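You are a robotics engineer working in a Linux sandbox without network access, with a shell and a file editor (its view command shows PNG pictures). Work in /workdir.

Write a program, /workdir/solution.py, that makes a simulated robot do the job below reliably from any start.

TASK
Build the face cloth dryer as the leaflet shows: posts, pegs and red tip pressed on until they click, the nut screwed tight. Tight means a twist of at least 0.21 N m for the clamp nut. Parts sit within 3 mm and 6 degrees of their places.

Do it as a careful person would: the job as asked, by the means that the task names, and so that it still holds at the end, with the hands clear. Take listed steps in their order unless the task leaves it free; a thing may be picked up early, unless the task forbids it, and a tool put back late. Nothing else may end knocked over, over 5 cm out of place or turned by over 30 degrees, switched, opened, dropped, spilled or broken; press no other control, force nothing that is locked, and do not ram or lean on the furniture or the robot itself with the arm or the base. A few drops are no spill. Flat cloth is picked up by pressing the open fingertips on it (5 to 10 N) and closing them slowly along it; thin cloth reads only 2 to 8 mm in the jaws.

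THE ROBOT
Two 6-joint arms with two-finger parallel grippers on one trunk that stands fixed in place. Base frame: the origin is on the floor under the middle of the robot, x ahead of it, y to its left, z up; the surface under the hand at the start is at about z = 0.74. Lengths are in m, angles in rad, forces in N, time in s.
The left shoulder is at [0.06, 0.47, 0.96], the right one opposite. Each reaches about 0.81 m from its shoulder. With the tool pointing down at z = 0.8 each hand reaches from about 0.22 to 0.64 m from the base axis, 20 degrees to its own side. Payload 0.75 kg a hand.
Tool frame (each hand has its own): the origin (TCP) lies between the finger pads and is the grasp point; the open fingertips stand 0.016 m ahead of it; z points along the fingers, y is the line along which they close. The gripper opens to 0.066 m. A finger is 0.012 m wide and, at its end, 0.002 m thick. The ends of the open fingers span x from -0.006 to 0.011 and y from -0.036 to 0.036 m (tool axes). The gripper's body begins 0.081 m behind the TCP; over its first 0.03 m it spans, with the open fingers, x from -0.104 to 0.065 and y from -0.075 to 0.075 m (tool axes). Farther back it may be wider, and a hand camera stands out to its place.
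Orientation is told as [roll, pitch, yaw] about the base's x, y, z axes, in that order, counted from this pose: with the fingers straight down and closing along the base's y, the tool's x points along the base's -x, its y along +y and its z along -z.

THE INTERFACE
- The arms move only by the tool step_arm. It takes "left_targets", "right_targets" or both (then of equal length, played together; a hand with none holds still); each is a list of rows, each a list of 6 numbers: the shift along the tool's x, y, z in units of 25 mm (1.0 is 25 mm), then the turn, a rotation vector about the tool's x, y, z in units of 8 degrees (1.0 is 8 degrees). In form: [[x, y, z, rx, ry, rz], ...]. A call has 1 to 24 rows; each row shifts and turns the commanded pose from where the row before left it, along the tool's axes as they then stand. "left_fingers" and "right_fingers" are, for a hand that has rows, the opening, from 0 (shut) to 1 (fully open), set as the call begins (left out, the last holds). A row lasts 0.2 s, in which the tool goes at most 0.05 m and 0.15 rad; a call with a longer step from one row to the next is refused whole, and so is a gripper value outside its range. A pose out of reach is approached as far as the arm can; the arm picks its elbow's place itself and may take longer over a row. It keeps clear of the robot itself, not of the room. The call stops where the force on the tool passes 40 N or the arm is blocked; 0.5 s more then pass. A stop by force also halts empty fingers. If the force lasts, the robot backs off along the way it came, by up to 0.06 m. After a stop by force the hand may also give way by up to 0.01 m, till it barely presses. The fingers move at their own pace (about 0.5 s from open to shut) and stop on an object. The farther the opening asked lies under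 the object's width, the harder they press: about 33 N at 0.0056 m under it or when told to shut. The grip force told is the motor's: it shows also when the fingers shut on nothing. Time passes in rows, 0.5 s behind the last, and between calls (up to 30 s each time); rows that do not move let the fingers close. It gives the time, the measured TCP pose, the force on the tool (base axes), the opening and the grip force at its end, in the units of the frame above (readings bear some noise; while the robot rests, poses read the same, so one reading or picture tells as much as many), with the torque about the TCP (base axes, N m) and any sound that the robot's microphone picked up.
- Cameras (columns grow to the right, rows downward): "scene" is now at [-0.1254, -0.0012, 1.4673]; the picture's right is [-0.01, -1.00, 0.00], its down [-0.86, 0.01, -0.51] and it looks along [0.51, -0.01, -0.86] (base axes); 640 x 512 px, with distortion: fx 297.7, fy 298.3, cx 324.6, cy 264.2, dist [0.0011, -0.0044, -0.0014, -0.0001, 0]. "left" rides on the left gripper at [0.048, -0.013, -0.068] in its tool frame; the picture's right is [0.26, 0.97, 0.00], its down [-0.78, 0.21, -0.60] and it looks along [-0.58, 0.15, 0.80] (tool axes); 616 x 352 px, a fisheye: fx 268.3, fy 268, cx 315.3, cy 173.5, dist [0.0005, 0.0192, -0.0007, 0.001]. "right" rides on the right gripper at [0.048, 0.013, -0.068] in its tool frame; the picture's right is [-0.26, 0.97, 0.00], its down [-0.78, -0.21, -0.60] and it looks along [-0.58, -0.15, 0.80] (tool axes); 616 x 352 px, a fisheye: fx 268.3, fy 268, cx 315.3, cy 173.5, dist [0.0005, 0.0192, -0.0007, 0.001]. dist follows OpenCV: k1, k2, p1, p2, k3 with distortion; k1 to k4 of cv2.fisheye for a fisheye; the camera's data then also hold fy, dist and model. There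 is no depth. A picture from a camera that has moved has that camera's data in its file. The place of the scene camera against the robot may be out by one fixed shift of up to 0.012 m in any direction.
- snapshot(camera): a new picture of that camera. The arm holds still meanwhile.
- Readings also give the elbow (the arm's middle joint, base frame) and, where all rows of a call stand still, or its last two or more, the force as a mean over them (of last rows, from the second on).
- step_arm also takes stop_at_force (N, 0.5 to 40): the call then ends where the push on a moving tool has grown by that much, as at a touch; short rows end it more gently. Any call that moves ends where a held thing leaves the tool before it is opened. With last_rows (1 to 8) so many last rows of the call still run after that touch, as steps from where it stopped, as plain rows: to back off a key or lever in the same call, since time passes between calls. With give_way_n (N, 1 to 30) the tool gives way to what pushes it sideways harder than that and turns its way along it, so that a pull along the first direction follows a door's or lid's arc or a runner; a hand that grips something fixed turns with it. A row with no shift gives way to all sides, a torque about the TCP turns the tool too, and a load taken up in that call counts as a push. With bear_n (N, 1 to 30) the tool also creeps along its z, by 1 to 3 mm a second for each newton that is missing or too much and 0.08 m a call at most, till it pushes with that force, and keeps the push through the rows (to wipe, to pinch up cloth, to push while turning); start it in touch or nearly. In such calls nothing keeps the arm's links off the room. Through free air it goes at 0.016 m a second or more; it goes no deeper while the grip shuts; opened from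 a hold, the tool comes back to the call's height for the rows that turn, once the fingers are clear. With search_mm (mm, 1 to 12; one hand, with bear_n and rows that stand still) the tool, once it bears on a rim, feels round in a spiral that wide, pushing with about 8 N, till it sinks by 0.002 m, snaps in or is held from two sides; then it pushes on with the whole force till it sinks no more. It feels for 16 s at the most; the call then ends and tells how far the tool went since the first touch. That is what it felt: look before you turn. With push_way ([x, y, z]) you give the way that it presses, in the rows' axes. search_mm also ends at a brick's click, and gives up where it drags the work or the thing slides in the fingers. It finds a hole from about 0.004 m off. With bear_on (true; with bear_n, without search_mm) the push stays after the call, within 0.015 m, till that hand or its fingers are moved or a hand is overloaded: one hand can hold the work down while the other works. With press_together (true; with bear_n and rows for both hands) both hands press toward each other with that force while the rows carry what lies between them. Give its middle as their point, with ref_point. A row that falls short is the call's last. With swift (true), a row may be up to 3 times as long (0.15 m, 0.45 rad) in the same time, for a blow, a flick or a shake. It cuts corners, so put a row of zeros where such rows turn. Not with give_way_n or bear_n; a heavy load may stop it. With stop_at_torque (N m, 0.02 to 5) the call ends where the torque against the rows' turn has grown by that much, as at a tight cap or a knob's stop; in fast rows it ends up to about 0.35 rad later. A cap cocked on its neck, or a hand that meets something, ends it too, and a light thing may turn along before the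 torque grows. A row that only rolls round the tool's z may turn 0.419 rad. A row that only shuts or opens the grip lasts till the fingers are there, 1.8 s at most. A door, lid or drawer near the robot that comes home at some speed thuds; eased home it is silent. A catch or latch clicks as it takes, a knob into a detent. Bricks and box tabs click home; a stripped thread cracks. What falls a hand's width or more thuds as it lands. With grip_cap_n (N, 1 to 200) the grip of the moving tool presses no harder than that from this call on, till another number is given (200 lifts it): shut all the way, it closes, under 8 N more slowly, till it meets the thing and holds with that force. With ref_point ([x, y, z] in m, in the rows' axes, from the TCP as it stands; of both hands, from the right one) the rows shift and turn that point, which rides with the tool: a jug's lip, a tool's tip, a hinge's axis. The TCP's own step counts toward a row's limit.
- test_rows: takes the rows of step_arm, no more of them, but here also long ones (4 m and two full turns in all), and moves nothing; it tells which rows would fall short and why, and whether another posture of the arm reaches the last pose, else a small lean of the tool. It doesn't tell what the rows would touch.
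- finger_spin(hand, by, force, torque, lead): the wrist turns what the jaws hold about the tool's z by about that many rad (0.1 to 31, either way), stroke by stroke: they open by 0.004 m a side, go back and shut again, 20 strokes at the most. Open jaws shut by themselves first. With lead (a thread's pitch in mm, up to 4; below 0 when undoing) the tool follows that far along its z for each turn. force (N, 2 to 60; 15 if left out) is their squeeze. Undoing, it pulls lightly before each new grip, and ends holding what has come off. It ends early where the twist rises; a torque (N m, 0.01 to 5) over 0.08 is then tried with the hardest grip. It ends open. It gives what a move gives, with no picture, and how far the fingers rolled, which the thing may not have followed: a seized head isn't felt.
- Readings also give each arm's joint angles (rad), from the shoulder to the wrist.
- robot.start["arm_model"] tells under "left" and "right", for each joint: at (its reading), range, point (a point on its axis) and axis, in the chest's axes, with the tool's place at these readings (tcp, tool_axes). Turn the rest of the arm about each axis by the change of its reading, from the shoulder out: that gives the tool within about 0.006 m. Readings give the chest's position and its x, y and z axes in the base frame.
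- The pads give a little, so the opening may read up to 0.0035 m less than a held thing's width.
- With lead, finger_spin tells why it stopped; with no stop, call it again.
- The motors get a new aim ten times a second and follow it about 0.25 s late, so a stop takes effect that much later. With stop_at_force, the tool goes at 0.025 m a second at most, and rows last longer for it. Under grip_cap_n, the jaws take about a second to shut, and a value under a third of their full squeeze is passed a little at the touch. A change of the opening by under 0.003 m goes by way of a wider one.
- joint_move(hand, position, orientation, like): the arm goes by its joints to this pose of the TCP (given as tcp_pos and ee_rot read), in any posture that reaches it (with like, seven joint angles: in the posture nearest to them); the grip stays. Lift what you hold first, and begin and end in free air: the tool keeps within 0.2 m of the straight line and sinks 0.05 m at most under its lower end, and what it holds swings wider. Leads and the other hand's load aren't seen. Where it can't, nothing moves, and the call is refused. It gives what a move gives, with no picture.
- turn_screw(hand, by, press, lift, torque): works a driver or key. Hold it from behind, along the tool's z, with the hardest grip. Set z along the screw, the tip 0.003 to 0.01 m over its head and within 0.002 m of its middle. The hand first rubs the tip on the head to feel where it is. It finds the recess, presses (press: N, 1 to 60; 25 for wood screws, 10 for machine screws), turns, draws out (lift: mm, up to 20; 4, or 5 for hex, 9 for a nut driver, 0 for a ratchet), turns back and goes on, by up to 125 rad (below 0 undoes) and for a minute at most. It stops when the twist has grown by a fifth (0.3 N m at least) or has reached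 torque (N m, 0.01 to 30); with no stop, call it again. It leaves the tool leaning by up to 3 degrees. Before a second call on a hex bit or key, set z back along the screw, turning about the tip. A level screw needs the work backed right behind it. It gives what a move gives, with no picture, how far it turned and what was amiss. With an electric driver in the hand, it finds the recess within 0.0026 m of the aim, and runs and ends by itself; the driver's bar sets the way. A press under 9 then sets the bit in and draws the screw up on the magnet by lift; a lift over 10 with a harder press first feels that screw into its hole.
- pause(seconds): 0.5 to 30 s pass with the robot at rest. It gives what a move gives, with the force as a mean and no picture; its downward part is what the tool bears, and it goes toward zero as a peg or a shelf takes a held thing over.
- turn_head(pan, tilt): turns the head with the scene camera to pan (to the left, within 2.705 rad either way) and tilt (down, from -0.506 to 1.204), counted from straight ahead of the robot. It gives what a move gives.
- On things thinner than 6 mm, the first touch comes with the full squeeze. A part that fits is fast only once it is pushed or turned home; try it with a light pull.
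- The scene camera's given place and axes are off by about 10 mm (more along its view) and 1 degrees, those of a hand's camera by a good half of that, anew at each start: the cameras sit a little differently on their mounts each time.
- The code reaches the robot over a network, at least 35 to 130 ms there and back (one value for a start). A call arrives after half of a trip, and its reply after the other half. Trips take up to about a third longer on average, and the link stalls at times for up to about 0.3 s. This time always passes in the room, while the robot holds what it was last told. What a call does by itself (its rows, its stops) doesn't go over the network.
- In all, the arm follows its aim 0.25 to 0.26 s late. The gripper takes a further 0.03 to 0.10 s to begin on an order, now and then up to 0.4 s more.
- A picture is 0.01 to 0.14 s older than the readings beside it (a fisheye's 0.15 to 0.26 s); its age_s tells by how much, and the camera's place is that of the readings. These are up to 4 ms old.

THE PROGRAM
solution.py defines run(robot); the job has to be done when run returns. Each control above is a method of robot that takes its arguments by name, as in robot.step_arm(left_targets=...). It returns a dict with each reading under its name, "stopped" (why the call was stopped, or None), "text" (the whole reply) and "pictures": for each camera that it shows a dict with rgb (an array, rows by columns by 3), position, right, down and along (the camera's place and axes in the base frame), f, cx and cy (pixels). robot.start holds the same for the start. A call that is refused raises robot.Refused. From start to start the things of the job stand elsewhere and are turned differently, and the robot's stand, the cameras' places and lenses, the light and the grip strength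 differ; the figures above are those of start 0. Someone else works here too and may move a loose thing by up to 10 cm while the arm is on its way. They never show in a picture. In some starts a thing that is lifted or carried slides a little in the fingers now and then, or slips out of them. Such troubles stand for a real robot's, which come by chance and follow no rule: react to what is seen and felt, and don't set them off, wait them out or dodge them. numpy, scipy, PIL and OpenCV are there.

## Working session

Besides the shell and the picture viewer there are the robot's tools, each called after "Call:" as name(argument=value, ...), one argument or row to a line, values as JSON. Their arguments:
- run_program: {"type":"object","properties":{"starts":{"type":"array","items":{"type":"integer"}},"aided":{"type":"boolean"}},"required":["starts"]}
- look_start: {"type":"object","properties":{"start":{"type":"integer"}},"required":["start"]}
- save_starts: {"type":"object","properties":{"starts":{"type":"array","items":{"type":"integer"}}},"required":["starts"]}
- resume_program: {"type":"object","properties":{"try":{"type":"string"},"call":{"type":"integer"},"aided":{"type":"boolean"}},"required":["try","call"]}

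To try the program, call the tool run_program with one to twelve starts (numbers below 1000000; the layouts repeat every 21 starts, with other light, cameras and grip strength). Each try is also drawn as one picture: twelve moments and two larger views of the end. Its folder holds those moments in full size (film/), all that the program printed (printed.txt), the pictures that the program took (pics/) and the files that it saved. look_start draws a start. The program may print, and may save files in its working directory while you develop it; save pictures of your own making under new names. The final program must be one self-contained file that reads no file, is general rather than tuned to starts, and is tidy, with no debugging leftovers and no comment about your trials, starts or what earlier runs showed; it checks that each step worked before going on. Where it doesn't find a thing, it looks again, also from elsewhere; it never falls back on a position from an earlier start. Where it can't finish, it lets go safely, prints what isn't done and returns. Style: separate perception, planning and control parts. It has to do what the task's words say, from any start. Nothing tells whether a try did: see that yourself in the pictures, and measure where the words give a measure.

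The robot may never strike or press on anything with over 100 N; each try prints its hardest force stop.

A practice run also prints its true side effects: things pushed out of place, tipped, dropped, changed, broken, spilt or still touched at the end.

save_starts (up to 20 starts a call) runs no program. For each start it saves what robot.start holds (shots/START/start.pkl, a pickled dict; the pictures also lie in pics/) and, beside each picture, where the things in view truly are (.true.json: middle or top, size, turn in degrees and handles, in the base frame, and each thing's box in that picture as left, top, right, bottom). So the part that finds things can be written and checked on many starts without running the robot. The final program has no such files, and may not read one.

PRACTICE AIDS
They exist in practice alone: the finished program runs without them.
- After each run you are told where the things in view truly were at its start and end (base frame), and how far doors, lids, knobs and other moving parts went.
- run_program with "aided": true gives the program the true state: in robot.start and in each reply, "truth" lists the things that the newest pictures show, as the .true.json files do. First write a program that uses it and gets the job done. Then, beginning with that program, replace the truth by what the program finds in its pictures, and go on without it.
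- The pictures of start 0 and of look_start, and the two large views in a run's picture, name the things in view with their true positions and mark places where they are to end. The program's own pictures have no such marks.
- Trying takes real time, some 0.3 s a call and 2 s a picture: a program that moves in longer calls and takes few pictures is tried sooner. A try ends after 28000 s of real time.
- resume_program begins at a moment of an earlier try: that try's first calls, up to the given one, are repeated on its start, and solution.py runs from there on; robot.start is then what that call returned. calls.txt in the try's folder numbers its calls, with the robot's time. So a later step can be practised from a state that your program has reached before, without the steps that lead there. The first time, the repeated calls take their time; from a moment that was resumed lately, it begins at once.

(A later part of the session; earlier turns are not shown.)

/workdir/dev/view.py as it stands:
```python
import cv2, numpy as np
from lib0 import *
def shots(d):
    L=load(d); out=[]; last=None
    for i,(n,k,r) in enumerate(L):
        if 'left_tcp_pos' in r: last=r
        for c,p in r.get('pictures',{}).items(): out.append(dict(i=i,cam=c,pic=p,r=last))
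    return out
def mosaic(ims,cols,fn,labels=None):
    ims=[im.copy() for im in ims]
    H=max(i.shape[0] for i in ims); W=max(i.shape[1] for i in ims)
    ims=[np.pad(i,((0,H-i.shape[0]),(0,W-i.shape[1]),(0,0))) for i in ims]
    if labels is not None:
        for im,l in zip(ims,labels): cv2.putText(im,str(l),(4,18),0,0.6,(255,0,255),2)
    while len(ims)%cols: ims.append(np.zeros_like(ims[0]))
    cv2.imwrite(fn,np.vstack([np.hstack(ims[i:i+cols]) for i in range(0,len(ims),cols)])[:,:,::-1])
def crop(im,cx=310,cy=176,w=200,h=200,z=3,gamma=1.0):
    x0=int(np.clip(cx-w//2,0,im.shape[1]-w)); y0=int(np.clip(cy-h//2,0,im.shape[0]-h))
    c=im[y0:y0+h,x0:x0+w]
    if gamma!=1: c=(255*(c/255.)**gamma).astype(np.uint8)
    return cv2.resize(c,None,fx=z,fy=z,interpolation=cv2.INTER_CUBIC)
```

```bash
cd /workdir; cat src/i_control.py src/j_scout.py; cat dev/harness.py dev/core.py
```

```text
# ======================================================================
# Control: moving the arms and the fingers
# ======================================================================

UPRIGHT = np.diag([-1.0, 1, -1])


def mirror(side):
    """The signs that turn the joint readings of an arm into its chain's angles."""
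    return np.array([-1, 1, 1, -1, 1, -1]) if side == "left" else np.ones(6)


def tool_read(reading, side):
    turn = Rotation.from_euler("xyz", reading[side + "_ee_rot"]).as_matrix()
    return frame(turn @ UPRIGHT, reading[side + "_tcp_pos"])


def joints_read(reading, side, chain):
    """The joint angles that give the tool's reading, which is steadier than their own."""
    angles = np.delete(reading[side + "_joint angles"], 2) * mirror(side)
    exact = chain.nearest(tool_read(reading, side), angles)
    return exact if np.isfinite(exact).all() else angles


def make_hands(start):
    hands = []
    for side in ("left", "right"):
        chain = Chain(np.add(start["chest position"], start["arm_model"][side]["point"][1]))
        rig = Rig(inv(tool_read(start, side)) @ camera_frame(start["pictures"][side]), chain)
        hands.append(Hand(side, rig, joints_read(start, side, chain), start[side + "_opening"]))
    hands[0].other, hands[1].other = hands[1], hands[0]
    return hands


class Servo:
    """Drives one arm. Its joints are springs, and trail their aims by an amount that depends on their last move."""

    ROW_SHIFT, ROW_TURN = 0.044, 0.135
    STIFFNESS = np.array([73, 250, 230, 57, 100, 13.5])
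    STRAIGHT_WRIST = 0.13

    def __init__(self, link, hand):
        self.link, self.hand, self.chain = link, hand, hand.rig.chain
        self.forget_aim()

    def usual_trail(self, q):
        """Aim less reading, for joints that go down (first row) and up (second row)."""
        reach = np.linalg.norm((self.chain.links(q)[1][0] - self.chain.shoulder)[:2])
        return np.array([[-1, -58 * reach, -18, -3, -2, -1], [2, -3, 0, 3, 2, 2]]) * 1e-3

    def forget_aim(self):
        """After a stop, the robot has set an aim of its own."""
        self.trail = self.usual_trail(self.hand.joints)
        self.aim, self.aim_known = self.hand.joints + self.trail.mean(0), False

    def _jump(self, aim):
        """Set the aim by a move of the joints; False if that is refused."""
        T = self.chain.tool(aim)
        try:
            reply = self.link.call("joint_move", hand=self.hand.name, position=T[:3, 3].tolist(),
                                   orientation=Rotation.from_matrix(T[:3, :3] @ UPRIGHT).as_euler("xyz").tolist(),
                                   like=np.insert(aim * mirror(self.hand.name), 2, 0).tolist())
        except self.link.robot.Refused:
            return False
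        self.aim, self.aim_known = aim, True
        if reply["stopped"]:
            self.forget_aim()
        return self.aim_known

    def _step(self, rows, opening=None, **options):
        """Tell why the rows were not all played, if so."""
        side = self.hand.name
        if opening is not None:
            options[side + "_fingers"] = float(np.clip(opening / WIDE_OPEN, 0, 1))
        reply = self.link.call("step_arm", **{side + "_targets": np.asarray(rows, float).tolist()}, **options)
        stopped = reply["stopped"] or ("out of reach" if "out of reach" in reply["text"] else None)
        if stopped:
            self.forget_aim()
        return stopped

    def _play(self, aims, opening=None, **options):
        """Lead the aim through these postures in rows that are short enough; tell why it stopped, if it did."""
        poses = [self.chain.tool(self.aim)]
        for start, end in zip([self.aim] + list(aims), aims):
            for count in range(int(np.abs(end - start).max() / 0.2) + 1, 200):
                way = self.chain.links(np.linspace(start, end, count + 1))[2]
                steps = np.array([offset(a, b) for a, b in zip(way[1:], way)])
                if (np.linalg.norm(steps.reshape(-1, 2, 3), axis=2) < [self.ROW_SHIFT, self.ROW_TURN]).all():
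                    break
            poses += list(way[1:])
        steps = [inv(a) @ b for a, b in zip(poses, poses[1:])]
        rows = [np.r_[step[:3, 3] / 0.025, rotvec(step[:3, :3]) / (8 * DEG)] for step in steps]
        self.aim = aims[-1]
        for first in range(0, len(rows), 24):
            stopped = self._step(rows[first:first + 24], None if first else opening, **options)
            if stopped:
                return stopped
        return None

    def _glide(self, aim, opening):
        """Lead the aim straight to a posture; by the joints while the wrist is too straight for rows."""
        start, way = self.aim, aim - self.aim
        enter, leave = np.sort((np.array([-1, 1]) * self.STRAIGHT_WRIST - start[4]) / (way[4] or 1e-9)).clip(0, 1)
        if enter == leave:
            return self._play([aim] * 2, opening)
        stopped = self._play([start + enter * way], opening) if enter or opening is not None else None
        for share in np.linspace(enter, leave, int((leave - enter) * np.abs(way).max() / 0.5) + 2)[1:]:
            if not stopped and not self._jump(start + share * way):
                stopped = self._play([start + share * way]) if self.aim_known else "a move of the joints failed"
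        return stopped or (self._play([aim] * 2) if leave < 1 else None)

    def follow(self, path, opening=None):
        """Go along a path of postures through free air; tell why it stopped, if it did."""
        if not self.aim_known:
            self._jump(self.aim)
        for before, q in zip([self.hand.joints] + path, path):
            self.trail = self.usual_trail(q)
            stopped, opening = self._glide(q + np.where(q > before, self.trail[1], self.trail[0]), opening), None
            if stopped:
                return stopped
        return None

    def _postures(self, tools):
        postures = [self.hand.joints]
        for tool in tools:
            postures.append(self.hand.nearest(tool, postures[-1]))
        if not (np.isfinite(postures).all() and (postures[-1] > Chain.LOW).all() and (postures[-1] < Chain.HIGH).all()):
            raise Trouble(f"the {self.hand.name} arm cannot reach there")
        return postures[1:]

    def line(self, goal, step=0.012, opening=None, learn=True):
        """Move the tool straight to a frame; tell why it stopped, if it did."""
        hand = self.hand
        twist = offset(goal, hand.tool)
        count = int(max(np.linalg.norm(twist[:3]) / step, np.linalg.norm(twist[3:]) / 0.1)) + 1
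        postures = self._postures([nudge(hand.tool, twist * i / count) for i in range(1, count + 1)])
        way = postures[-1] - hand.joints
        rising, moving = (way > 0).astype(int), np.abs(way) > 0.8e-3
        held_back = np.clip(self.aim - hand.joints, *self.trail) + hand.joints - postures[-1]
        trail = np.where(moving, self.trail[rising, range(6)], held_back)
        stopped = self._play([q + trail for q in postures + postures[-1:]], opening)
        if learn and not stopped:
            self.trail[rising, range(6)] += moving * np.clip(0.7 * (postures[-1] - hand.joints), -0.02, 0.02)
        return stopped

    def settle(self, goal, tolerance, tries=3, point=FINGERTIP):
        """Correct until a point of the tool is where the goal puts it; tolerance along x, y and z of the base."""
        for _ in range(tries):
            miss = apply(goal, point) - apply(self.hand.tool, point)
            if np.linalg.norm(miss / tolerance) < 1 and np.linalg.norm(offset(goal, self.hand.tool)[3:]) < 1 * DEG:
                break
            self.line(goal)

    def press(self, point, forces, tools=None):
        """Push through a point with one force after another, by aiming past these tool frames or the present one."""
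        tools = [self.hand.tool] * len(forces) if tools is None else tools
        self.trail, aims = self.usual_trail(self.hand.joints), []
        for q, tool, force in zip(self._postures(tools), tools, forces):
            torques = self.chain.jacobian(q).T @ np.r_[force, np.cross(point - tool[:3, 3], force)]
            aims.append(q + self.trail.mean(0) + torques / self.STIFFNESS)
        return self._play(aims)

    def relax(self):
        """Take the strain out of an arm that is held by what it grips or touches."""
        self.press(np.zeros(3), np.zeros((2, 3)))

    def fingers(self, opening):
        self._step(np.zeros((1, 6)), opening)


class Link:
    """Passes calls to the robot and keeps the hands' state in step with its readings."""

    def __init__(self, robot, hands):
        self.robot, self.hands = robot, hands
        self.clicks = 0

    def call(self, control, **arguments):
        reply = getattr(self.robot, control)(**arguments)
        self.clicks += "click" in reply["text"]
        note("     ", control, extra(reply)) if extra(reply) else None
        for hand in self.hands:
            hand.joints = joints_read(reply, hand.name, hand.rig.chain)
            hand.opening = reply[hand.name + "_opening"]
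            if hand.load:
                hand.load.pose = hand.tool @ inv(hand.grip)
        return reply

    def picture(self, hand):
        data = self.robot.snapshot(camera=hand.name)["pictures"][hand.name]
        joints = hand.rig.chain.nearest(camera_frame(data) @ inv(hand.rig.nominal_mount), hand.joints)
        hand.joints = joints if np.isfinite(joints).all() else hand.joints
        return Picture(data, hand.rig, hand.joints, hand.opening, hand.other.bodies())

    def scene_picture(self, pan, tilt):
        self.call("turn_head", pan=pan, tilt=tilt)
        data = self.robot.snapshot(camera="scene")["pictures"]["scene"]
        return Picture(data, Rig(camera_frame(data)))


class Mover:
    """Takes the arms through free air, round the things and round each other."""

    def __init__(self, link, world, rng):
        self.world, self.rng = world, rng
        self.servos = {hand: Servo(link, hand) for hand in world.hands}

    def _plan(self, hand, goal, opening, obstacles, may_send_away):
        """A free path, and whether the fingers may take their opening at once."""
        present, path = hand.opening, None
        at_once = opening is not None and (opening < present or hand.room(hand.joints[None], obstacles, 0.04)[0] > 0.03)
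        for last_try in (not may_send_away, True):
            hand.opening = max(opening, present) if at_once else present
            if last_try or hand.room(goal[None], hand.other.bodies())[0] > 15 * MM:
                path = find_path(hand, goal, obstacles + hand.other.bodies(), self.world.front_edge, self.rng)
            hand.opening = present
            if path:
                return path, at_once
            if last_try:
                raise Trouble(f"there is no free way for the {hand.name} arm")
            self.rest(hand.other)

    def travel(self, hand, goal, opening=None, also_avoid=(), may_send_away=True):
        for _ in range(3):
            path, at_once = self._plan(hand, goal, opening, self.world.obstacles(hand.load) + list(also_avoid), may_send_away)
            stopped = self.servos[hand].follow(path, opening if at_once else None)
            if hand.load and hand.opening < hand.width - 6 * MM:
                raise Slipped(hand)
            if not stopped:
                if opening is not None and not at_once:
                    self.servos[hand].fingers(opening)
                return
        raise Trouble(f"the {hand.name} arm stopped on its way: {stopped}")

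    def rest(self, hand):
        if np.abs(hand.joints - hand.rest).max() > 0.1:
            self.travel(hand, hand.rest, may_send_away=False)

    def make_room(self, hand, postures):
        """Send the other arm to rest if it is near any of these postures."""
        if hand.room(np.array(postures), hand.other.bodies()).min() < 25 * MM:
            self.rest(hand.other)


# ======================================================================
# Looking: taking pictures where they are needed, and keeping the world up to date
# ======================================================================

def held_doubt(hand):
    """How far a held part may lie from where it is thought to: it can slide on the pads and turn between them."""
    tool = hand.tool
    to_middle = about_origin(apply(tool, FINGERTIP) - hand.load.middle)
    return to_middle @ spread([3, 1, 3], [4, 8, 2.5], tool[:3, :3]) @ to_middle.T


class Scout:
    SURE = 0.45

    def __init__(self, link, world, planner, mover, rng):
        self.link, self.world, self.planner, self.mover, self.rng = link, world, planner, mover, rng
        self.lenses = {hand: Picture(link.robot.start["pictures"][hand.name], hand.rig, hand.joints, WIDE_OPEN)
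                       for hand in world.hands}

    def _layer(self, height):
        """An obstacle that stands for all that may lie on the table unseen."""
        return Body("unseen", slab_shape(0, 700, -800, 800, -20, height), pose=self.world.table.pose)

    def _corners(self):
        world = self.world
        return (np.array([world.front_edge - 0.01, world.rack.middle[1] - 0.3]),
                np.array([world.rack.middle[0] + 0.25, world.board.middle[1] + 0.3]))

    def survey(self):
        """Find the boards, learn the errors of both arms and their cameras, and find every part."""
        world = self.world
        for hand in world.hands:
            self.mover.travel(hand, hand.rest, WIDE_OPEN, [self._layer(150)], may_send_away=False)
        self._find_furniture()
        pictures = self._tour(*self._corners(), 14)
        self._calibrate(pictures)
        self._find(pictures, *self._corners())
        every = [body for body in world.things(world.leaflet) if body.colour]
        Fit(pictures, {body: spread(3, 5) if isinstance(body, Part) else spread([3, 3, 0.3], [0.1, 0.1, 1]) for body in every},
            world.things(*every), rigs=[hand.rig for hand in world.hands]).run((), (2, 1.5, 1.2))
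        self.search_missing()

    def _find_furniture(self):
        world = self.world
        for pan, tilt in ((-0.1, 0.95), (-0.1, 0.8), (0.1, 1.05)):
            picture = self.link.scene_picture(pan, tilt)
            balance_white(picture.rig, [picture], world.height)
            middles = find_boards(picture, world.height)
            if middles:
                for body, middle in zip((world.board, world.rack), middles):
                    body.pose = middle @ shift(*-body.shape.middle[:2])
                Fit([picture], {body: spread([12, 12, 0.5], [0.1, 0.1, 2]) for body in (world.board, world.rack)},
                    steady=True).run((8, 5, 3), (2, 1.5))
                world.leaflet.pose = find_leaflet(picture, world.leaflet.shape, world.height, world.rack.pose)
                world.front_edge = world.rack.pose[0, 3] - 0.09
                self._expect_posts()
                return
        raise Trouble("the two boards are not to be seen")

    def _expect_posts(self):
        for name, y in (("short post", 0.0), ("threaded post", -60 * MM)):
            self.world.parts[name][0].pose = self.world.board.pose @ frame(rz(np.pi / 2), (0, y, 0))

    def _tour(self, low, high, count):
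        """Pictures of a stretch of the table, from the hands that hold nothing."""
        world, unseen = self.world, [self._layer(55)]
        hands = [hand for hand in world.hands if not hand.load]
        cells = grid([*low, world.height], [*high, world.height], max(np.max(high - low) / 45, 0.01)).reshape(-1, 3)
        pictures = []
        for hand, postures in self.planner.survey_views(hands, self.lenses, cells, count, world.obstacles() + unseen).items():
            for q in postures:
                try:
                    self.mover.make_room(hand, [q])
                    self.mover.travel(hand, q, WIDE_OPEN, unseen)
                    pictures.append(self.link.picture(hand))
                except Trouble as trouble:
                    print("a view is left out:", trouble)
            if postures:
                self.mover.rest(hand)
        return pictures

    def _calibrate(self, pictures):
        """Fit the rigs to the fingers and the boards, then the other fixed things to the pictures."""
        world, rigs = self.world, [hand.rig for hand in self.world.hands]
        for rig in rigs:
            own = [picture for picture in pictures if picture.rig is rig]
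            balance_white(rig, own, world.height)
            Fit(own[:4], {}, rigs=[rig], steady=True).run((40, 25, 15, 8), (4, 3, 2))
            for picture in own:
                picture.refresh()
            balance_white(rig, own, world.height)
        boards = {body: spread([15, 15, 0.3], [0.1, 0.1, 2]) for body in (world.board, world.rack)}
        Fit(pictures, boards, rigs=rigs).run((50, 35, 20, 12, 8, 5), (4, 3, 2, 1.5, 1.2))
        if world.leaflet.pose is not None:
            Fit(pictures, {world.leaflet: spread([20, 20, 0.5], [0.1, 0.1, 3])}, steady=True).run((25, 15, 8, 4), (3, 2))
        world.table.pose = find_front_edge(pictures, world.height, world.rack.pose)
        world.front_edge = world.table.pose[0, 3]
        self._expect_posts()
        for name in ("short post", "threaded post"):
            post = world.parts[name][0]
            Fit(best_pictures(pictures, post, 5), {post: spread([1.5, 1.5, 0.7], [1, 1, 2])}, world.things(post)).run()
        for lens in self.lenses.values():
            lens.refresh()

    def _find(self, pictures, low, high):
        """Look for all parts that have no known place."""
        world = self.world
        finder = Finder(pictures, world.things(), world.height, self.rng)
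        for name in ("foot", "dish", "hub", "cover", "coupler", "red tip", "nut", "peg", "arm"):
            missing = [part for part in world.parts[name] if part.pose is None]
            if missing:
                near = np.maximum(low, [world.front_edge + 0.01, -9]) if missing[0].colour == "dark" else low
                finder.find(missing, near, high, upright=missing[0].kind.stands)

    def missing(self):
        return [part for parts in self.world.parts.values() for part in parts if part.pose is None]

    def search_missing(self, near=None):
        """Look for lost parts round a place, then all over the table, from new viewpoints each time."""
        low, high = self._corners()
        stretches = [(low, high, 12)] * 2
        if near is not None:
            stretches.insert(0, (np.maximum(low, near[:2] - 0.14), np.minimum(high, near[:2] + 0.14), 5))
        for low, high, count in stretches:
            if self.missing() and (high > low).all():
                self._find(self._tour(low, high, count), low, high)

    def measure(self, pictures, doubts, anchor=0, far=None):
        """Fit bodies to the pictures, exactly so in one picture's frame; tell how well each is confirmed."""
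        Fit(pictures, doubts, self.world.things(*doubts), anchor=pictures[anchor], jitter=7).lock_on(self.rng).run((), (1.5, 1.2, 1.2))
        return [support(pictures, body, self.world.things(body))[0] for body in doubts]

    def watch(self, hand, points, acting, postures):
        """Bring a hand to where it sees these points, clear of the acting hand in all those postures."""
        world = self.world
        sweep = [body for q in postures for body in acting.bodies(q)]
        blockers = acting.bodies(postures[0]) + [body for body in world.things(acting.load) if body.middle[2] > 0.8]
        eye = (acting.rig.tool(postures[0]) @ acting.rig.mount)[:3, 3]
        q = self.planner.best_view(hand, points, blockers, world.obstacles() + sweep, (10, 55), [eye])
        try:
            if q is not None:
                self.mover.travel(hand, q, WIDE_OPEN, may_send_away=False)
        except Trouble:
            return False
        return q is not None
"""dev: runs the Builder with logging, checkpoints and resume"""
import sys; sys.path.insert(0,'/workdir/dev')
import os; os.environ['OPENBLAS_NUM_THREADS']='1'
import core, traceback
from core import *
cv2.setNumThreads(1)
class Counter(Log):
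    n=0; B=None
    def __getattr__(s,name):
        f=Log.__getattr__(s,name)
        def g(**k):
            s.n+=1; r=f(**k)
            if s.B: pickle.dump((s.n,[(v.aim,v.aim_known) for v in s.B.servos.values()]),s._a); s._a.flush()
            return r
        return g
def state(B):
    W=B.world; parts=[p for ps in W.parts.values() for p in ps]
    return dict(parts=[(p.name,p.pose,parts.index(p.parent) if p.parent else None,p.seat,p.failures) for p in parts],
        fix=[b.pose for b in (W.table,W.board,W.rack,W.leaflet)],edge=W.front_edge,
        hands=[(h.rig.nominal_mount,h.rig.chain.shoulder,h.rig.errors,h.rig.white,parts.index(h.load) if h.load else None,h.grip,h.width,B.servos[h].aim,B.servos[h].aim_known,h.joints,h.opening) for h in W.hands])
def restore(B,S):
    W=B.world; parts=[p for ps in W.parts.values() for p in ps]
    for p,(n,T,par,seat,f) in zip(parts,S['parts']): p.pose,p.parent,p.seat,p.failures=T,None if par is None else parts[par],seat,f
    for b,T in zip((W.table,W.board,W.rack,W.leaflet),S['fix']): b.pose=T
    W.front_edge=S['edge']
    for h,x in zip(W.hands,S['hands']):
        h.rig.nominal_mount,h.rig.chain.shoulder,h.rig.errors,h.rig.white,l,h.grip,h.width,B.servos[h].aim,B.servos[h].aim_known,h.joints,h.opening=x; h.load=None if l is None else parts[l]
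        B.scout.lenses[h].refresh()
class Fake:
    Refused=Exception
    def __init__(s,start): s.start=start
def offline(d,tag):
    S=pickle.load(open(f'{d}/ck_{tag}.pkl','rb')); B=Builder(Fake(S['start'])); restore(B,S); return B
def begin(robot,ck=None):
    robot=Counter(robot); out=open('notes.txt','w',buffering=1)
    core.note=lambda *w:print('[%d %.0fs %.0fc]'%(robot.n,robot.last['time'],time.process_time()),*w,file=out)
    core.print=lambda *w,**k:(core.note('!!',*w),print(*w))
    S=ck and pickle.load(open(ck,'rb'))
    if S: robot.start=S['start']; robot.n=S['n']
    open('n0','w').write(str(robot.n)); B=Builder(robot)
    if S: restore(B,S)
    robot.B=B; robot._a=open('aims.pkl','wb')
    def save(tag): pickle.dump(dict(state(B),start=robot.start,n=robot.n),open(f'ck_{tag}.pkl','wb')); core.note('CHECK',tag)
    B.save=save; fits=open('fits.pkl','wb'); m=B.scout.measure
    def measure(pictures,doubts,**k):
        before=state(B); r=m(pictures,doubts,**k); parts=[p for ps in B.world.parts.values() for p in ps]
        pickle.dump(dict(n=robot.n,before=before,after=state(B),doubts={parts.index(b):c for b,c in doubts.items()},k=k,pics=[([h.rig for h in B.world.hands].index(p.rig),p.joints_read,p.opening,p.jitter) for p in pictures],r=r),fits); fits.flush(); return r
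    B.scout.measure=measure
    return B
def open_places(B,name):
    n,par,seats=next(s for s in STEPS if s[0]==name); W=B.world
    return [(p,s) for p in W.parts[par] for s in seats if not any(c.parent is p and np.linalg.norm(c.seat[:3,3]-s[:3,3])<.004 for c in W.parts[name])]
def stages(robot,ck=None,until=None):
    """run the job from a checkpoint, saving one after each step"""
    B=begin(robot,ck); W=B.world
    try:
        if not ck: B.scout.survey(); B.save('survey')
        if until=='survey': return B
        if not W.parts['dish'][0].parent and not (ck and 'foot' in ck): B.place_foot(); B.save('foot')
        if until=='foot': return B
        for name,par,seats in STEPS:
            while open_places(B,name):
                B.add(name,open_places(B,name)); tag=name.replace(' ','')+str(sum(p.parent is not None for p in W.parts[name])); B.save(tag)
                if until==tag: return B
    except Exception: core.note(traceback.format_exc()); print(traceback.format_exc()[-600:])
    return B
"""dev: executes the src modules in one namespace"""
import glob,sys,os,pickle,time
sys.path.insert(0,'/workdir/dev')
from view import shots,mosaic,crop
from lib0 import load,Log,extra
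for _f in sorted(glob.glob('/workdir/src/[a-z]_*.py')): exec(compile(open(_f).read(),_f,'exec'))
np.set_printoptions(precision=3,suppress=True,linewidth=200)
def tcp_of(r,h):
    a=r[h+'_ee_rot']; return frame(rz(a[2])@ry(a[1])@rx(a[0])@np.diag([-1.,1,-1]),r[h+'_tcp_pos'])
def q_of(r,h,ch):
    s=-1 if h=='left' else 1
    return ch.nearest(tcp_of(r,h),np.array(r[h+'_joint angles'])[[0,1,3,4,5,6]]*[s,1,1,s,1,s])
def rigs_of(start):
    R={h:Rig(inv(tcp_of(start,h))@camera_frame(start['pictures'][h]),Chain((.06,y,.96))) for h,y in (('left',.47),('right',-.47))}
    R['scene']=Rig(camera_frame(start['pictures']['scene'])); return R
def pic_of(s,R):
    h=s['cam']
    return Picture(s['pic'],R[h]) if h=='scene' else Picture(s['pic'],R[h],q_of(s['r'],h,R[h].chain),s['r'][h+'_opening'])
def draw(pic,bodies,z=1,box=None,gamma=.8,fingers=False,others=()):
    a=[Edges(pic,b.shape,b.pose,in_the_way(pic,b,list(bodies)+list(others))).pixels for b in bodies if b.pose is not None]
    if fingers: a+=[Edges(pic,FINGER,pic.tool@f,known=pic.in_lens).pixels for f in finger_frames(pic.opening)]
    a=np.vstack(a+[np.zeros((0,2))])
    if box=='auto' and len(a): box=(*np.maximum(a.min(0).astype(int)-10,0),*(a.max(0).astype(int)+11))
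    if box is None or box=='auto': box=(0,0,*pic.size)
    x0,y0,x1,y1=box; im=(255*(pic.rgb[y0:y1,x0:x1]/255.)**gamma).astype(np.uint8)
    if z>20: z=z/max(im.shape)
    im=cv2.resize(im,None,fx=z,fy=z,interpolation=cv2.INTER_CUBIC)
    for u in a: cv2.circle(im,tuple((((u-[x0,y0]+.5)*z-.5)*16).astype(int).tolist()),8 if z<1.6 else 14,(255,0,255),-1,cv2.LINE_AA,4)
    return im
def darkmask(P):
    m=np.mean([cv2.morphologyEx((cv2.blur(p.rgb.max(2),(3,3))<0.42*np.percentile(p.rgb.max(2),75)).astype(np.uint8),cv2.MORPH_OPEN,np.ones((11,11),np.uint8)) for p in P],0)>.6
    m=cv2.dilate(m.astype(np.uint8),np.ones((9,9),np.uint8))==0
    for p in P: p.clear=p.in_lens&m
def table_white(P):
    f=np.vstack([cv2.blur(p.rgb,(3,3))[p.clear][::5] for p in P]).astype(float)+4; c=np.log(f[:,[0,2]]/f[:,1:2])
    k=(np.abs(c-[-.05,-.12])<[.3,.2]).all(1)&(f[:,1]>70); return np.median(f[k],0)
def defaults(f):
    import inspect; return {k:float(v.default) for k,v in inspect.signature(f).parameters.items()}
def dims(build,par,groups,free=None,iters=(3,2,1.5,1.2,1.2),psig=2.):
    """groups: list of dict(T=pose, obs=[(pic, A, B)], cov); the shape's pose in a picture is A@T@B"""
    par=dict(par); free=free or list(par); p0=dict(par); nf=len(free)
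    for g in groups: g.setdefault('T0',g['T'])
    for rng in iters:
        sh=build(**par); alt=[]
        for k in free:
            for e in (0.02,-0.02,0.005,-0.005):
                s2=build(**{**par,k:par[k]+e})
                if len(s2.centre)==len(sh.centre): break
            alt.append((s2,e))
        Js=[];offs=[];ws=[]; N=nf+6*len(groups)
        for v,g in enumerate(groups):
            for pic,A,B,known,bl in g['obs']:
                T=A@g['T']@B; E=Edges(pic,sh,T,bl,known=known)
                if len(E)<5: continue
                off,w=pic.find_edges(E.pixels,E.normals,rng); J=np.zeros((len(E),N))
                J[:,nf+6*v:nf+6*v+6]=E.response((A@g['T'])[:3,3])@np.kron(np.eye(2),A[:3,:3]); eye=apply(inv(T),pic.pose[:3,3])
                for j,(s2,e) in enumerate(alt):
                    c=((apply(T,s2.edges_from(eye)[0][E.index])-E.points)*E.gradient).sum(1)/e; J[:,j]=np.where(np.abs(c)>30,0,c)
                Js.append(J);offs.append(off);ws.append(w)
        J=np.vstack(Js);off=np.concatenate(offs);w=np.concatenate(ws); x=np.zeros(N)
        P=block_diag(np.eye(nf)/psig**2,*[np.linalg.inv(g['cov']) for g in groups]); d=np.r_[[par[k]-p0[k] for k in free],np.concatenate([offset(g['T'],g['T0']) for g in groups])]
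        for it in range(6):
            r=off-J@x; ww=w/(1+(r/(rng*.35))**2); H=J.T@(J*ww[:,None])+P; x=np.linalg.solve(H,J.T@(ww*off)-P@d)
        for j,k in enumerate(free): par[k]+=x[j]
        for v,g in enumerate(groups): g['T']=nudge(g['T'],x[nf+6*v:nf+6*v+6])
    sd=np.sqrt(np.diag(np.linalg.inv(H)))*0.4
    print(build.__name__,', '.join('%s=%.2f'%(k,par[k])+('(%.1f)'%sd[j] if sd[j]>.15 else '') for j,k in enumerate(free)),'| mad %.2f'%np.median(np.abs(r[w>.5])))
    return par
def rigs0(start):
    R=rigs_of(start)
    for h,(e,w) in pickle.load(open('/workdir/dev/rig0.pkl','rb')).items(): R[h].errors=e; R[h].white=w
    return R
```

```bash
cd /workdir; cat src/d_vision.py
```

```text
# ======================================================================
# Perception: cameras, pictures and the fitting of shapes to their edges
# ======================================================================

class Rig:
    """Where a camera truly is. A hand's rig also knows the errors of its arm's readings.

    Its errors: six joint offsets, a shift of the base, and a twist of the camera on its mount.
    """

    HAND_SIGMA = np.r_[np.array([.5, .5, .5, 1., 1.5, 6.]) * DEG, [1 * MM] * 3, [6 * MM] * 3, [1 * DEG] * 3]
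    HEAD_SIGMA = np.r_[[1e-7] * 9, [10 * MM] * 3, [1 * DEG] * 3]

    def __init__(self, mount, chain=None):
        self.chain, self.nominal_mount = chain, mount
        self.errors = np.zeros(15)
        self.sigma = self.HAND_SIGMA if chain else self.HEAD_SIGMA
        self.white = np.full(3, 150.0)

    @property
    def mount(self):
        return nudge(self.nominal_mount, self.errors[9:])

    def tool(self, joints_read):
        if not self.chain:
            return np.eye(4)
        return shift(*self.errors[6:9]) @ self.chain.tool(joints_read + self.errors[:6])

    def sensitivity(self, joints_read):
        """How the tool and the camera move with the errors: twists about the base's origin."""
        tool, camera = np.zeros((6, 15)), np.zeros((6, 15))
        T = self.tool(joints_read)
        if self.chain:
            tool[:, :6] = about_origin(T[:3, 3]) @ self.chain.jacobian(joints_read + self.errors[:6])
            tool[:3, 6:9] = np.eye(3)
        camera[:, 9:] = about_origin((T @ self.mount)[:3, 3]) @ np.kron(np.eye(2), T[:3, :3])
        return tool, tool + camera


def about_origin(point):
    """The matrix that restates a twist about this point as a twist about the origin."""
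    M = np.eye(6)
    M[:3, 3:] = np.cross(np.eye(3), point)
    return M


def camera_frame(data):
    u, _, v = np.linalg.svd(np.c_[data["right"], data["down"], data["along"]])
    return frame(u @ v, data["position"])


def ramp(x, zero, one):
    return np.clip((x - zero) / (one - zero), 0, 1)


class Picture:
    """A picture with its lens, its colours, and the parts of the robot that are in the way."""

    def __init__(self, data, rig, joints_read=None, opening=0.0, other_hands=()):
        self.rgb, self.rig, self.joints_read, self.opening = data["rgb"], rig, joints_read, opening
        self.focal = np.array([data["f"], data.get("fy", data["f"])])
        self.middle = np.array([data["cx"], data["cy"]])
        self.warp, self.fisheye = np.array(data["dist"]), data["model"] == "fisheye"
        self.size = np.array(self.rgb.shape[1::-1])
        self.other_hands = list(other_hands)
        self.jitter = np.zeros(6)
        self.luma_chroma = cv2.cvtColor(self.rgb.astype(np.float32), cv2.COLOR_RGB2YCrCb)
        self.refresh()

    def refresh(self):
        """Redo what depends on the rig: the colour maps and the mask of the hand's own fingers."""
        self._colours = {}
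        self.in_lens = np.ones(self.rgb.shape[:2], bool)
        if self.fisheye:
            lit = np.argwhere(cv2.blur(self.rgb.max(2), (3, 3)) > 30)[::7, ::-1]
            v, u = np.indices(self.in_lens.shape)
            reach = min(np.linalg.norm(lit - self.middle, axis=1).max(initial=0), 1.15 * self.focal[0]) - 6
            self.in_lens = np.hypot(u - self.middle[0], v - self.middle[1]) < reach
        self.in_lens[:3], self.in_lens[-3:], self.in_lens[:, :3], self.in_lens[:, -3:] = (False,) * 4
        self.clear = self.in_lens & ~self._fingers() if self.rig.chain else self.in_lens

    def _fingers(self):
        mask = np.zeros(self.rgb.shape[:2], np.uint8)
        for side in finger_frames(self.opening):
            for outline in FINGER_SKINS:
                seen = apply(inv(self.rig.mount) @ side, outline)
                pixels = self.pixels(seen[seen[:, 2] > 2 * MM])
                if len(pixels) > 2:
                    cv2.fillConvexPoly(mask, cv2.convexHull(pixels.round().astype(np.int32)), 1)
        return cv2.dilate(mask, np.ones((7, 7), np.uint8)) > 0

    @property
    def tool(self):
        return nudge(self.rig.tool(self.joints_read), self.jitter)

    @property
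    def pose(self):
        return self.tool @ self.rig.mount

    def pixels(self, points):
        """Where points given in the camera's frame show."""
        k = self.warp
        if self.fisheye:
            r = np.maximum(np.hypot(points[:, 0], points[:, 1]), 1e-9)
            angle = np.minimum(np.arctan2(r, points[:, 2]), 1.6)
            a2 = angle * angle
            flat = points[:, :2] * (angle * (1 + a2 * (k[0] + a2 * (k[1] + a2 * (k[2] + a2 * k[3])))) / r)[:, None]
        else:
            x = np.clip(points[:, :2] / np.maximum(points[:, 2:], 1e-6), -2, 2)
            r2, xy = (x * x).sum(1, keepdims=True), x[:, :1] * x[:, 1:]
            flat = x * (1 + r2 * (k[0] + r2 * (k[1] + r2 * k[4]))) + 2 * xy * k[2:4] + (r2 + 2 * x * x) * k[3:1:-1]
        return flat * self.focal + self.middle

    def project(self, points):
        return self.pixels(apply(inv(self.pose), points))

    def lookup(self, image, pixels):
        at = np.clip(pixels.round().astype(int), 0, self.size - 1)
        return image[at[..., 1], at[..., 0]]

    def colour(self, name):
        """How surely each pixel has this colour, from 0 to 1, against the table's own shade."""
        if name not in self._colours:
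            level = (cv2.GaussianBlur(self.rgb.astype(np.float32), (0, 0), 0.6) + 4) / self.rig.white.astype(np.float32)
            red, blue = np.log(level[..., 0] / level[..., 1]), np.log(level[..., 2] / level[..., 1])
            light, plain = level.mean(2), ramp(np.hypot(red, blue), 0.4, 0.25)
            self._colours[name] = {
                "teal": lambda: ramp(red, -0.15, -0.5) * ramp(blue, -0.7, -0.4) * ramp(level[..., 1], 0.08, 0.16),
                "yellow": lambda: ramp(blue + 1.5 * red, -0.15, -0.55) * ramp(red, -0.1, 0.05) * ramp(light, 0.1, 0.2),
                "red": lambda: ramp(red + 0.7 * np.minimum(blue, 0), 0.25, 0.6) * ramp(level[..., 0], 0.15, 0.3),
                "wood": lambda: ramp(red, 0.12, 0.28) * ramp(blue, -0.12, -0.3) * ramp(light, 0.08, 0.16),
                "white": lambda: ramp(red, 0.26, 0.18) * ramp(np.abs(blue), 0.35, 0.25) * np.maximum(
                    ramp(red, 0.02, 0.055) * ramp(light, 0.55, 0.72), ramp(light, 1.25, 1.4)),
                "dark": lambda: plain * ramp(light, 0.68, 0.52),
                "table": lambda: ramp(np.hypot(2 * red, blue), 0.16, 0.08) * ramp(light, 0.5, 0.65) * ramp(light, 1.4, 1.2),
            }[name]().astype(np.float32)
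        return self._colours[name]

    def profiles(self, image, pixels, normals, steps):
        """The image along each normal, at these steps from its pixel."""
        total = 0
        for aside in (-0.8, 0.0, 0.8):
            at = (pixels + aside * normals[:, ::-1] * [1, -1])[:, None] + normals[:, None] * steps[None, :, None]
            at = at.astype(np.float32)
            total = total + cv2.remap(image, at[..., 0], at[..., 1], cv2.INTER_LINEAR, borderMode=cv2.BORDER_REPLICATE)
        return total / 3

    def edge_nearness(self):
        """For eight directions of the normal: 1 on a clear edge of that direction, fading with distance."""
        smooth = cv2.GaussianBlur(self.luma_chroma, (0, 0), 0.6)
        du, dv = (cv2.Scharr(smooth, -1, *order, scale=1 / 32) for order in ((1, 0), (0, 1)))
        gain = 150 / self.rig.white.mean() / (smooth[..., 0] + 10)
        squares = np.array([(np.cos(a) * du + np.sin(a) * dv) ** 2 @ [1, 4, 4] * gain for a in np.arange(8) * np.pi / 8], np.float32)
        most, near = squares.max(0) + 1e-9, np.ones((3, 3), np.uint8)
        crest = ramp(10 * np.sqrt(most), 0.8, 4) * ramp(most / cv2.dilate(most, near), 0.4, 0.9)
        maps = np.where(self.clear, crest * (squares / most) ** 4, 0.3).astype(np.float32)
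        for layer in maps:
            for _ in range(9):
                np.maximum(layer, 0.72 * cv2.dilate(layer, near), out=layer)
        return maps

    def find_edges(self, pixels, normals, reach):
        """The distance along each normal to a clear edge near by, and its weight."""
        steps = np.arange(-reach - 1.5, reach + 1.51, 0.5)
        profile = self.profiles(self.luma_chroma, pixels, normals, steps)
        slope, steps = (profile[:, 3:] - profile[:, :-3]) / 1.5, (steps[3:] + steps[:-3]) / 2
        gain = 150 / self.rig.white.mean()
        strength = 10 * np.sqrt(gain * (slope ** 2 @ [1, 4, 4]) / (profile[:, 1:-2, 0] + 10))
        inner = strength[:, 1:-1]
        peak = (inner >= strength[:, :-2]) & (inner > strength[:, 2:])
        score = np.where(peak, np.sqrt(inner) * np.exp(-0.5 * (steps[1:-1] / (0.7 * reach)) ** 2), 0)
        row, best = np.arange(len(pixels)), score.argmax(1) + 1
        a, b, c = (strength[row, best + i] for i in (-1, 0, 1))
        found = steps[best] + 0.5 * np.clip(0.5 * (a - c) / np.minimum(a - 2 * b + c, -1e-6), -1, 1)
        return found, np.where(score.max(1) > 0, ramp(b, 1.5, 6.5), 0)

    def find_border(self, pixels, normals, reach, inside, outside, known):
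        """The distance along each outward normal to where one map gives way to another, and its weight."""
        steps = np.arange(-reach - 3.0, reach + 3.1)
        valid = self.lookup(known, pixels[:, None] + normals[:, None] * steps[None, :, None])
        within, beyond = (self.profiles(image, pixels, normals, steps) * valid for image in (inside, outside))
        within = (within[:, :-6] + within[:, 1:-5] + within[:, 2:-4]) / 3
        beyond = (beyond[:, 4:-2] + beyond[:, 5:-1] + beyond[:, 6:]) / 3
        steps, match = steps[3:-3], within * beyond
        row, best = np.arange(len(pixels)), (match * (1 - 0.5 * np.abs(steps) / reach)).argmax(1)
        return steps[best], ramp(match[row, best], 0.15, 0.6)


class Body:
    """A thing with a shape, a colour and a pose in the base frame."""

    def __init__(self, name, shape, colour=None, pose=None):
        self.name, self.shape, self.colour, self.pose = name, shape, colour, pose

    def moved(self, pose):
        return Body(self.name, self.shape, self.colour, pose)

    @property
    def middle(self):
        return apply(self.pose, self.shape.middle)


class Edges:
    """The samples of a shape's edges that one picture can show."""

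    def __init__(self, picture, shape, pose, blockers=(), outline_only=False, known=None):
        camera = picture.pose
        eye, to_camera = apply(inv(pose), camera[:3, 3]), inv(camera) @ pose
        points, outward, seen, outline = shape.edges_from(eye)
        keep = np.flatnonzero(seen & outline if outline_only else seen)
        local = apply(to_camera, points[keep])
        pixels, depth = picture.pixels(local), np.linalg.norm(local, axis=1)
        along = picture.pixels(local + 1e-4 * shape.tangent[keep] @ to_camera[:3, :3].T) - pixels
        out = picture.pixels(local + 1e-4 * outward[keep] @ to_camera[:3, :3].T) - pixels
        normals = unit(along[:, ::-1] * [1, -1])
        normals *= np.sign((normals * out).sum(1, keepdims=True) + 1e-12)
        good = np.linalg.norm(along, axis=1) > 0.25e-4 * picture.focal[0] / depth
        self.facing = int(good.sum())
        good &= picture.lookup(picture.clear if known is None else known, pixels)
        if good.any():
            good[good] = ~shape.hides(points[keep[good]], eye)
        world = apply(pose, points[keep])
        for other in blockers:
            if good.any():
                back = inv(other.pose)
                good[good] = ~other.shape.hides(apply(back, world[good]), apply(back, camera[:3, 3]), 0.3 * MM)
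        self.index, self.outline = keep[good], outline[keep[good]]
        self.points, self.pixels, self.normals = world[good], pixels[good], normals[good]
        moved = [picture.pixels(local[good] + 1e-5 * axis) for axis in camera[:3, :3]]
        self.motion = (np.stack(moved, 2) - self.pixels[..., None]) / 1e-5
        self.gradient = np.einsum("ij,ijk->ik", self.normals, self.motion)

    def __len__(self):
        return len(self.points)

    def response(self, pivot):
        """How far each sample moves along its normal, in pixels, for a twist about the pivot."""
        return np.c_[self.gradient, np.cross(self.points - pivot, self.gradient)]

    def shares(self, pivot):
        """Weights that add up to 1; samples that tell what few others tell weigh more."""
        effects = self.response(pivot) * np.repeat([2 * MM, 3 * DEG], 3)
        leverage = (effects @ np.linalg.inv(effects.T @ effects + 3 * np.eye(6)) * effects).sum(1)
        return 0.6 * leverage / leverage.sum() + 0.4 / len(self)


def in_the_way(picture, body, others):
    """Those of the other bodies that may hide some of this one."""
    eye = picture.pose[:3, 3]
    sight = body.middle - eye
    found = []
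    for other in list(others) + picture.other_hands:
        if other is not body and other.pose is not None:
            share = np.clip((other.middle - eye) @ sight / (sight @ sight), 0, 1)
            if np.linalg.norm(other.middle - eye - share * sight) < other.shape.radius + share * body.shape.radius:
                found.append(other)
    return found


def spread(millimetres, degrees, axes=np.eye(3)):
    """The covariance of a twist, from its spreads along and about these axes."""
    both = np.kron(np.eye(2), axes)
    sigma = np.r_[np.broadcast_to(millimetres, 3) * MM, np.broadcast_to(degrees, 3) * DEG]
    return both @ np.diag(sigma ** 2) @ both.T


def best_twist(picture, nearness, edges, body, doubt, rng):
    """Of the twists about the body's middle that the doubt allows, the one that best matches its edges."""
    motion = np.concatenate([edges.motion, np.cross((edges.points - body.middle)[:, None], edges.motion)], 2)
    direction = np.round(np.arctan2(*edges.normals.T[::-1]) / np.pi * 8).astype(int) % 8
    worth, stiffness = min(70, 0.7 * len(edges)) * edges.shares(body.middle), np.linalg.inv(doubt)
    tinted = body.colour in ("teal", "yellow", "red")
    tint = 0.3 + 0.7 * ramp(picture.colour(body.colour), 0.1, 0.5) if tinted else None
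    inward = (-2 * edges.normals * edges.outline[:, None]).round().astype(int)

    def score(twists):
        at = edges.pixels + (twists @ motion.reshape(-1, 6).T).reshape(len(twists), -1, 2)
        at = np.clip(at + 0.5, 2, picture.size - 3).astype(int)
        match = nearness[direction, at[..., 1], at[..., 0]]
        if tinted:
            match *= tint[at[..., 1] + inward[:, 1], at[..., 0] + inward[:, 0]]
        return match @ worth - 2 * np.sqrt(1 + (twists @ stiffness * twists).sum(1))

    effects = edges.response(body.middle)
    twists = rng.normal(size=(2500, 6)) @ np.linalg.cholesky(doubt).T * rng.uniform(0, 2, (2500, 1))
    scores = score(twists)
    for keep, pixels in ((200, 3), (140, 2.5), (100, 2), (70, 1.5), (50, 1), (35, 1), (25, 0.7), (15, 0.5)):
        scatter = np.linalg.inv(stiffness + effects.T @ effects / len(effects) / pixels ** 2)
        steps = rng.normal(size=(keep, 14, 6)) @ np.linalg.cholesky(scatter).T * rng.random((keep, 14, 1))
        steps[:, 0] = 0
        tried = twists[np.argsort(-scores)[:keep], None] + steps
        scores = score(tried.reshape(-1, 6)).reshape(keep, -1)
        twists, scores = tried[np.arange(keep), scores.argmax(1)], scores.max(1)
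    return twists[scores.argmax()]


class Fit:
    """A joint least-squares fit of bodies, and if asked of the rigs, to the edges in some pictures.

    Each body comes with the covariance of its pose, about its middle. Each picture may be off its
    rig's prediction by a small jitter, but for the anchor, in whose frame the result is then exact.
    """

    JITTER = np.array([0.3 * MM] * 3 + [0.1 * DEG] * 3)
    SAMPLES_WORTH = 60

    def __init__(self, pictures, doubts, others=(), rigs=(), anchor=None, steady=False, jitter=1):
        self.pictures, self.bodies, self.others, self.rigs = list(pictures), list(doubts), list(others), list(rigs)
        self.first_poses = [self._centred(body) for body in self.bodies]
        blocks = [np.linalg.inv(doubts[body]) for body in self.bodies]
        self.loose = [] if steady else [p for p in self.pictures if p is not anchor]
        blocks += [np.diag((jitter * self.JITTER) ** -2)] * len(self.loose)
        blocks += [np.diag(rig.sigma ** -2) for rig in self.rigs]
        ends = np.cumsum([len(block) for block in blocks])
        self.columns = {id(thing): np.arange(end - len(block), end)
                        for thing, block, end in zip(self.bodies + self.loose + self.rigs, blocks, ends)}
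        self.prior = block_diag(*blocks)
        self.information = self.prior
        self.unmatched = []

    @staticmethod
    def _centred(body):
        return frame(body.pose[:3, :3], body.middle)

    def _measure(self, picture, shape, pose, colour, reach, blockers, known=None):
        edges = Edges(picture, shape, pose, blockers, outline_only=colour is not None, known=known)
        if len(edges) < 6:
            return None
        if colour is None:
            found, weight = picture.find_edges(edges.pixels, edges.normals, reach)
        else:
            inside = picture.colour(colour)
            outside = picture.colour("table") if colour == "wood" else 1 - inside
            found, weight = picture.find_border(edges.pixels, edges.normals, reach, inside, outside,
                                                picture.clear if known is None else known)
        return edges, found, weight * min(1.0, self.SAMPLES_WORTH / len(edges))

    def _terms(self, reach, by_colour):
        """Per picture and body: the unknowns concerned, their effects, the offsets found, their weights."""
        for picture in self.pictures:
            rig_moves = picture.rig.sensitivity(picture.joints_read) if picture.rig in self.rigs else None
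            for body in self.bodies:
                if (by_colour and body.colour is None) or (picture, body) in self.unmatched:
                    continue
                blockers = in_the_way(picture, body, self.bodies + self.others)
                seen = self._measure(picture, body.shape, body.pose, body.colour if by_colour else None, reach, blockers)
                if seen:
                    edges, found, weight = seen
                    columns, effects = [self.columns[id(body)]], [edges.response(body.middle)]
                    if picture in self.loose:
                        columns.append(self.columns[id(picture)])
                        effects.append(-edges.response(picture.tool[:3, 3]))
                    if rig_moves:
                        columns.append(self.columns[id(picture.rig)])
                        effects.append(-edges.response(np.zeros(3)) @ rig_moves[1])
                    yield np.concatenate(columns), np.hstack(effects), found, weight
            if rig_moves and picture.rig.chain:
                yield from self._finger_terms(picture, rig_moves, reach, by_colour)

    def _finger_terms(self, picture, rig_moves, reach, by_colour):
        for side in finger_frames(picture.opening):
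            seen = self._measure(picture, FINGER, picture.tool @ side, "dark" if by_colour else None,
                                 reach, (), picture.in_lens)
            if seen:
                edges, found, weight = seen
                effects = edges.response(np.zeros(3)) @ (rig_moves[0] - rig_moves[1])
                yield self.columns[id(picture.rig)], effects, found, weight / len(self.pictures)

    def _step(self, reach, by_colour):
        terms = list(self._terms(reach, by_colour))
        drift = [offset(self._centred(body), first) for body, first in zip(self.bodies, self.first_poses)]
        drift = np.concatenate(drift + [p.jitter for p in self.loose] + [rig.errors for rig in self.rigs])
        step = np.zeros(len(drift))
        for scale in reach * np.array([0.7, 0.4, 0.3, 0.3]):
            self.information, pull = self.prior.copy(), -self.prior @ drift
            for columns, effects, found, weight in terms:
                misfit = (found - effects @ step[columns]) / scale
                weighted = effects.T * (weight / (1 + misfit ** 2) ** 2 / max(0.35 * reach, 0.4) ** 2)
                self.information[np.ix_(columns, columns)] += weighted @ effects
                pull[columns] += weighted @ found
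            step = np.linalg.solve(self.information, pull)
        self._take(step)

    def _take(self, step):
        for body in self.bodies:
            body.pose = nudge(self._centred(body), step[self.columns[id(body)]]) @ shift(*-body.shape.middle)
        for picture in self.loose:
            picture.jitter = picture.jitter + step[self.columns[id(picture)]]
        for rig in self.rigs:
            rig.errors = rig.errors + step[self.columns[id(rig)]]

    def lock_on(self, rng):
        """Match each body in each picture in turn, searching as widely as the earlier matches leave room."""
        self.unmatched = list(product(self.pictures, self.bodies))
        for picture in self.pictures:
            nearness = picture.edge_nearness()
            for body in self.bodies:
                self.unmatched.remove((picture, body))
                edges = Edges(picture, body.shape, body.pose, in_the_way(picture, body, self.bodies + self.others))
                if len(edges) < 12:
                    continue
                relative = np.zeros((6, len(self.prior)))
                relative[:, self.columns[id(body)]] = np.eye(6)
                if picture in self.loose:
                    relative[:, self.columns[id(picture)]] = -about_origin(picture.tool[:3, 3] - body.middle)
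                gain = np.linalg.solve(self.information, relative.T)
                doubt = relative @ gain
                twist = best_twist(picture, nearness, edges, body, doubt + spread(0.3, 0.3), rng)
                self._take(gain @ np.linalg.solve(doubt, twist))
                self.run((), (2, 1.5))
        return self

    def run(self, by_colour=(), by_edges=(3, 2, 1.5, 1.2)):
        """Steps with these reaches in pixels: first to the borders of colours, then to all edges."""
        for reach in by_colour:
            self._step(reach, True)
        for reach in by_edges:
            self._step(reach, False)
        return self

    def covariance(self, body):
        columns = self.columns[id(body)]
        return np.linalg.inv(self.information)[np.ix_(columns, columns)]


def support(pictures, body, others=()):
    """The share of a body's visible edges that the pictures confirm, and how many were visible."""
    confirmed = visible = 0
    for picture in pictures:
        edges = Edges(picture, body.shape, body.pose, in_the_way(picture, body, others))
        if len(edges):
            found, weight = picture.find_edges(edges.pixels, edges.normals, 1.5)
            weight = weight * (np.abs(found) < 0.8)
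            if body.colour not in (None, "white", "wood"):
                within = picture.lookup(picture.colour(body.colour), edges.pixels - 2 * edges.normals)
                weight = weight * np.where(edges.outline, ramp(within, 0.1, 0.4), 1)
            confirmed, visible = confirmed + weight @ edges.shares(body.middle) * len(edges), visible + len(edges)
    return confirmed / max(visible, 1), visible
```

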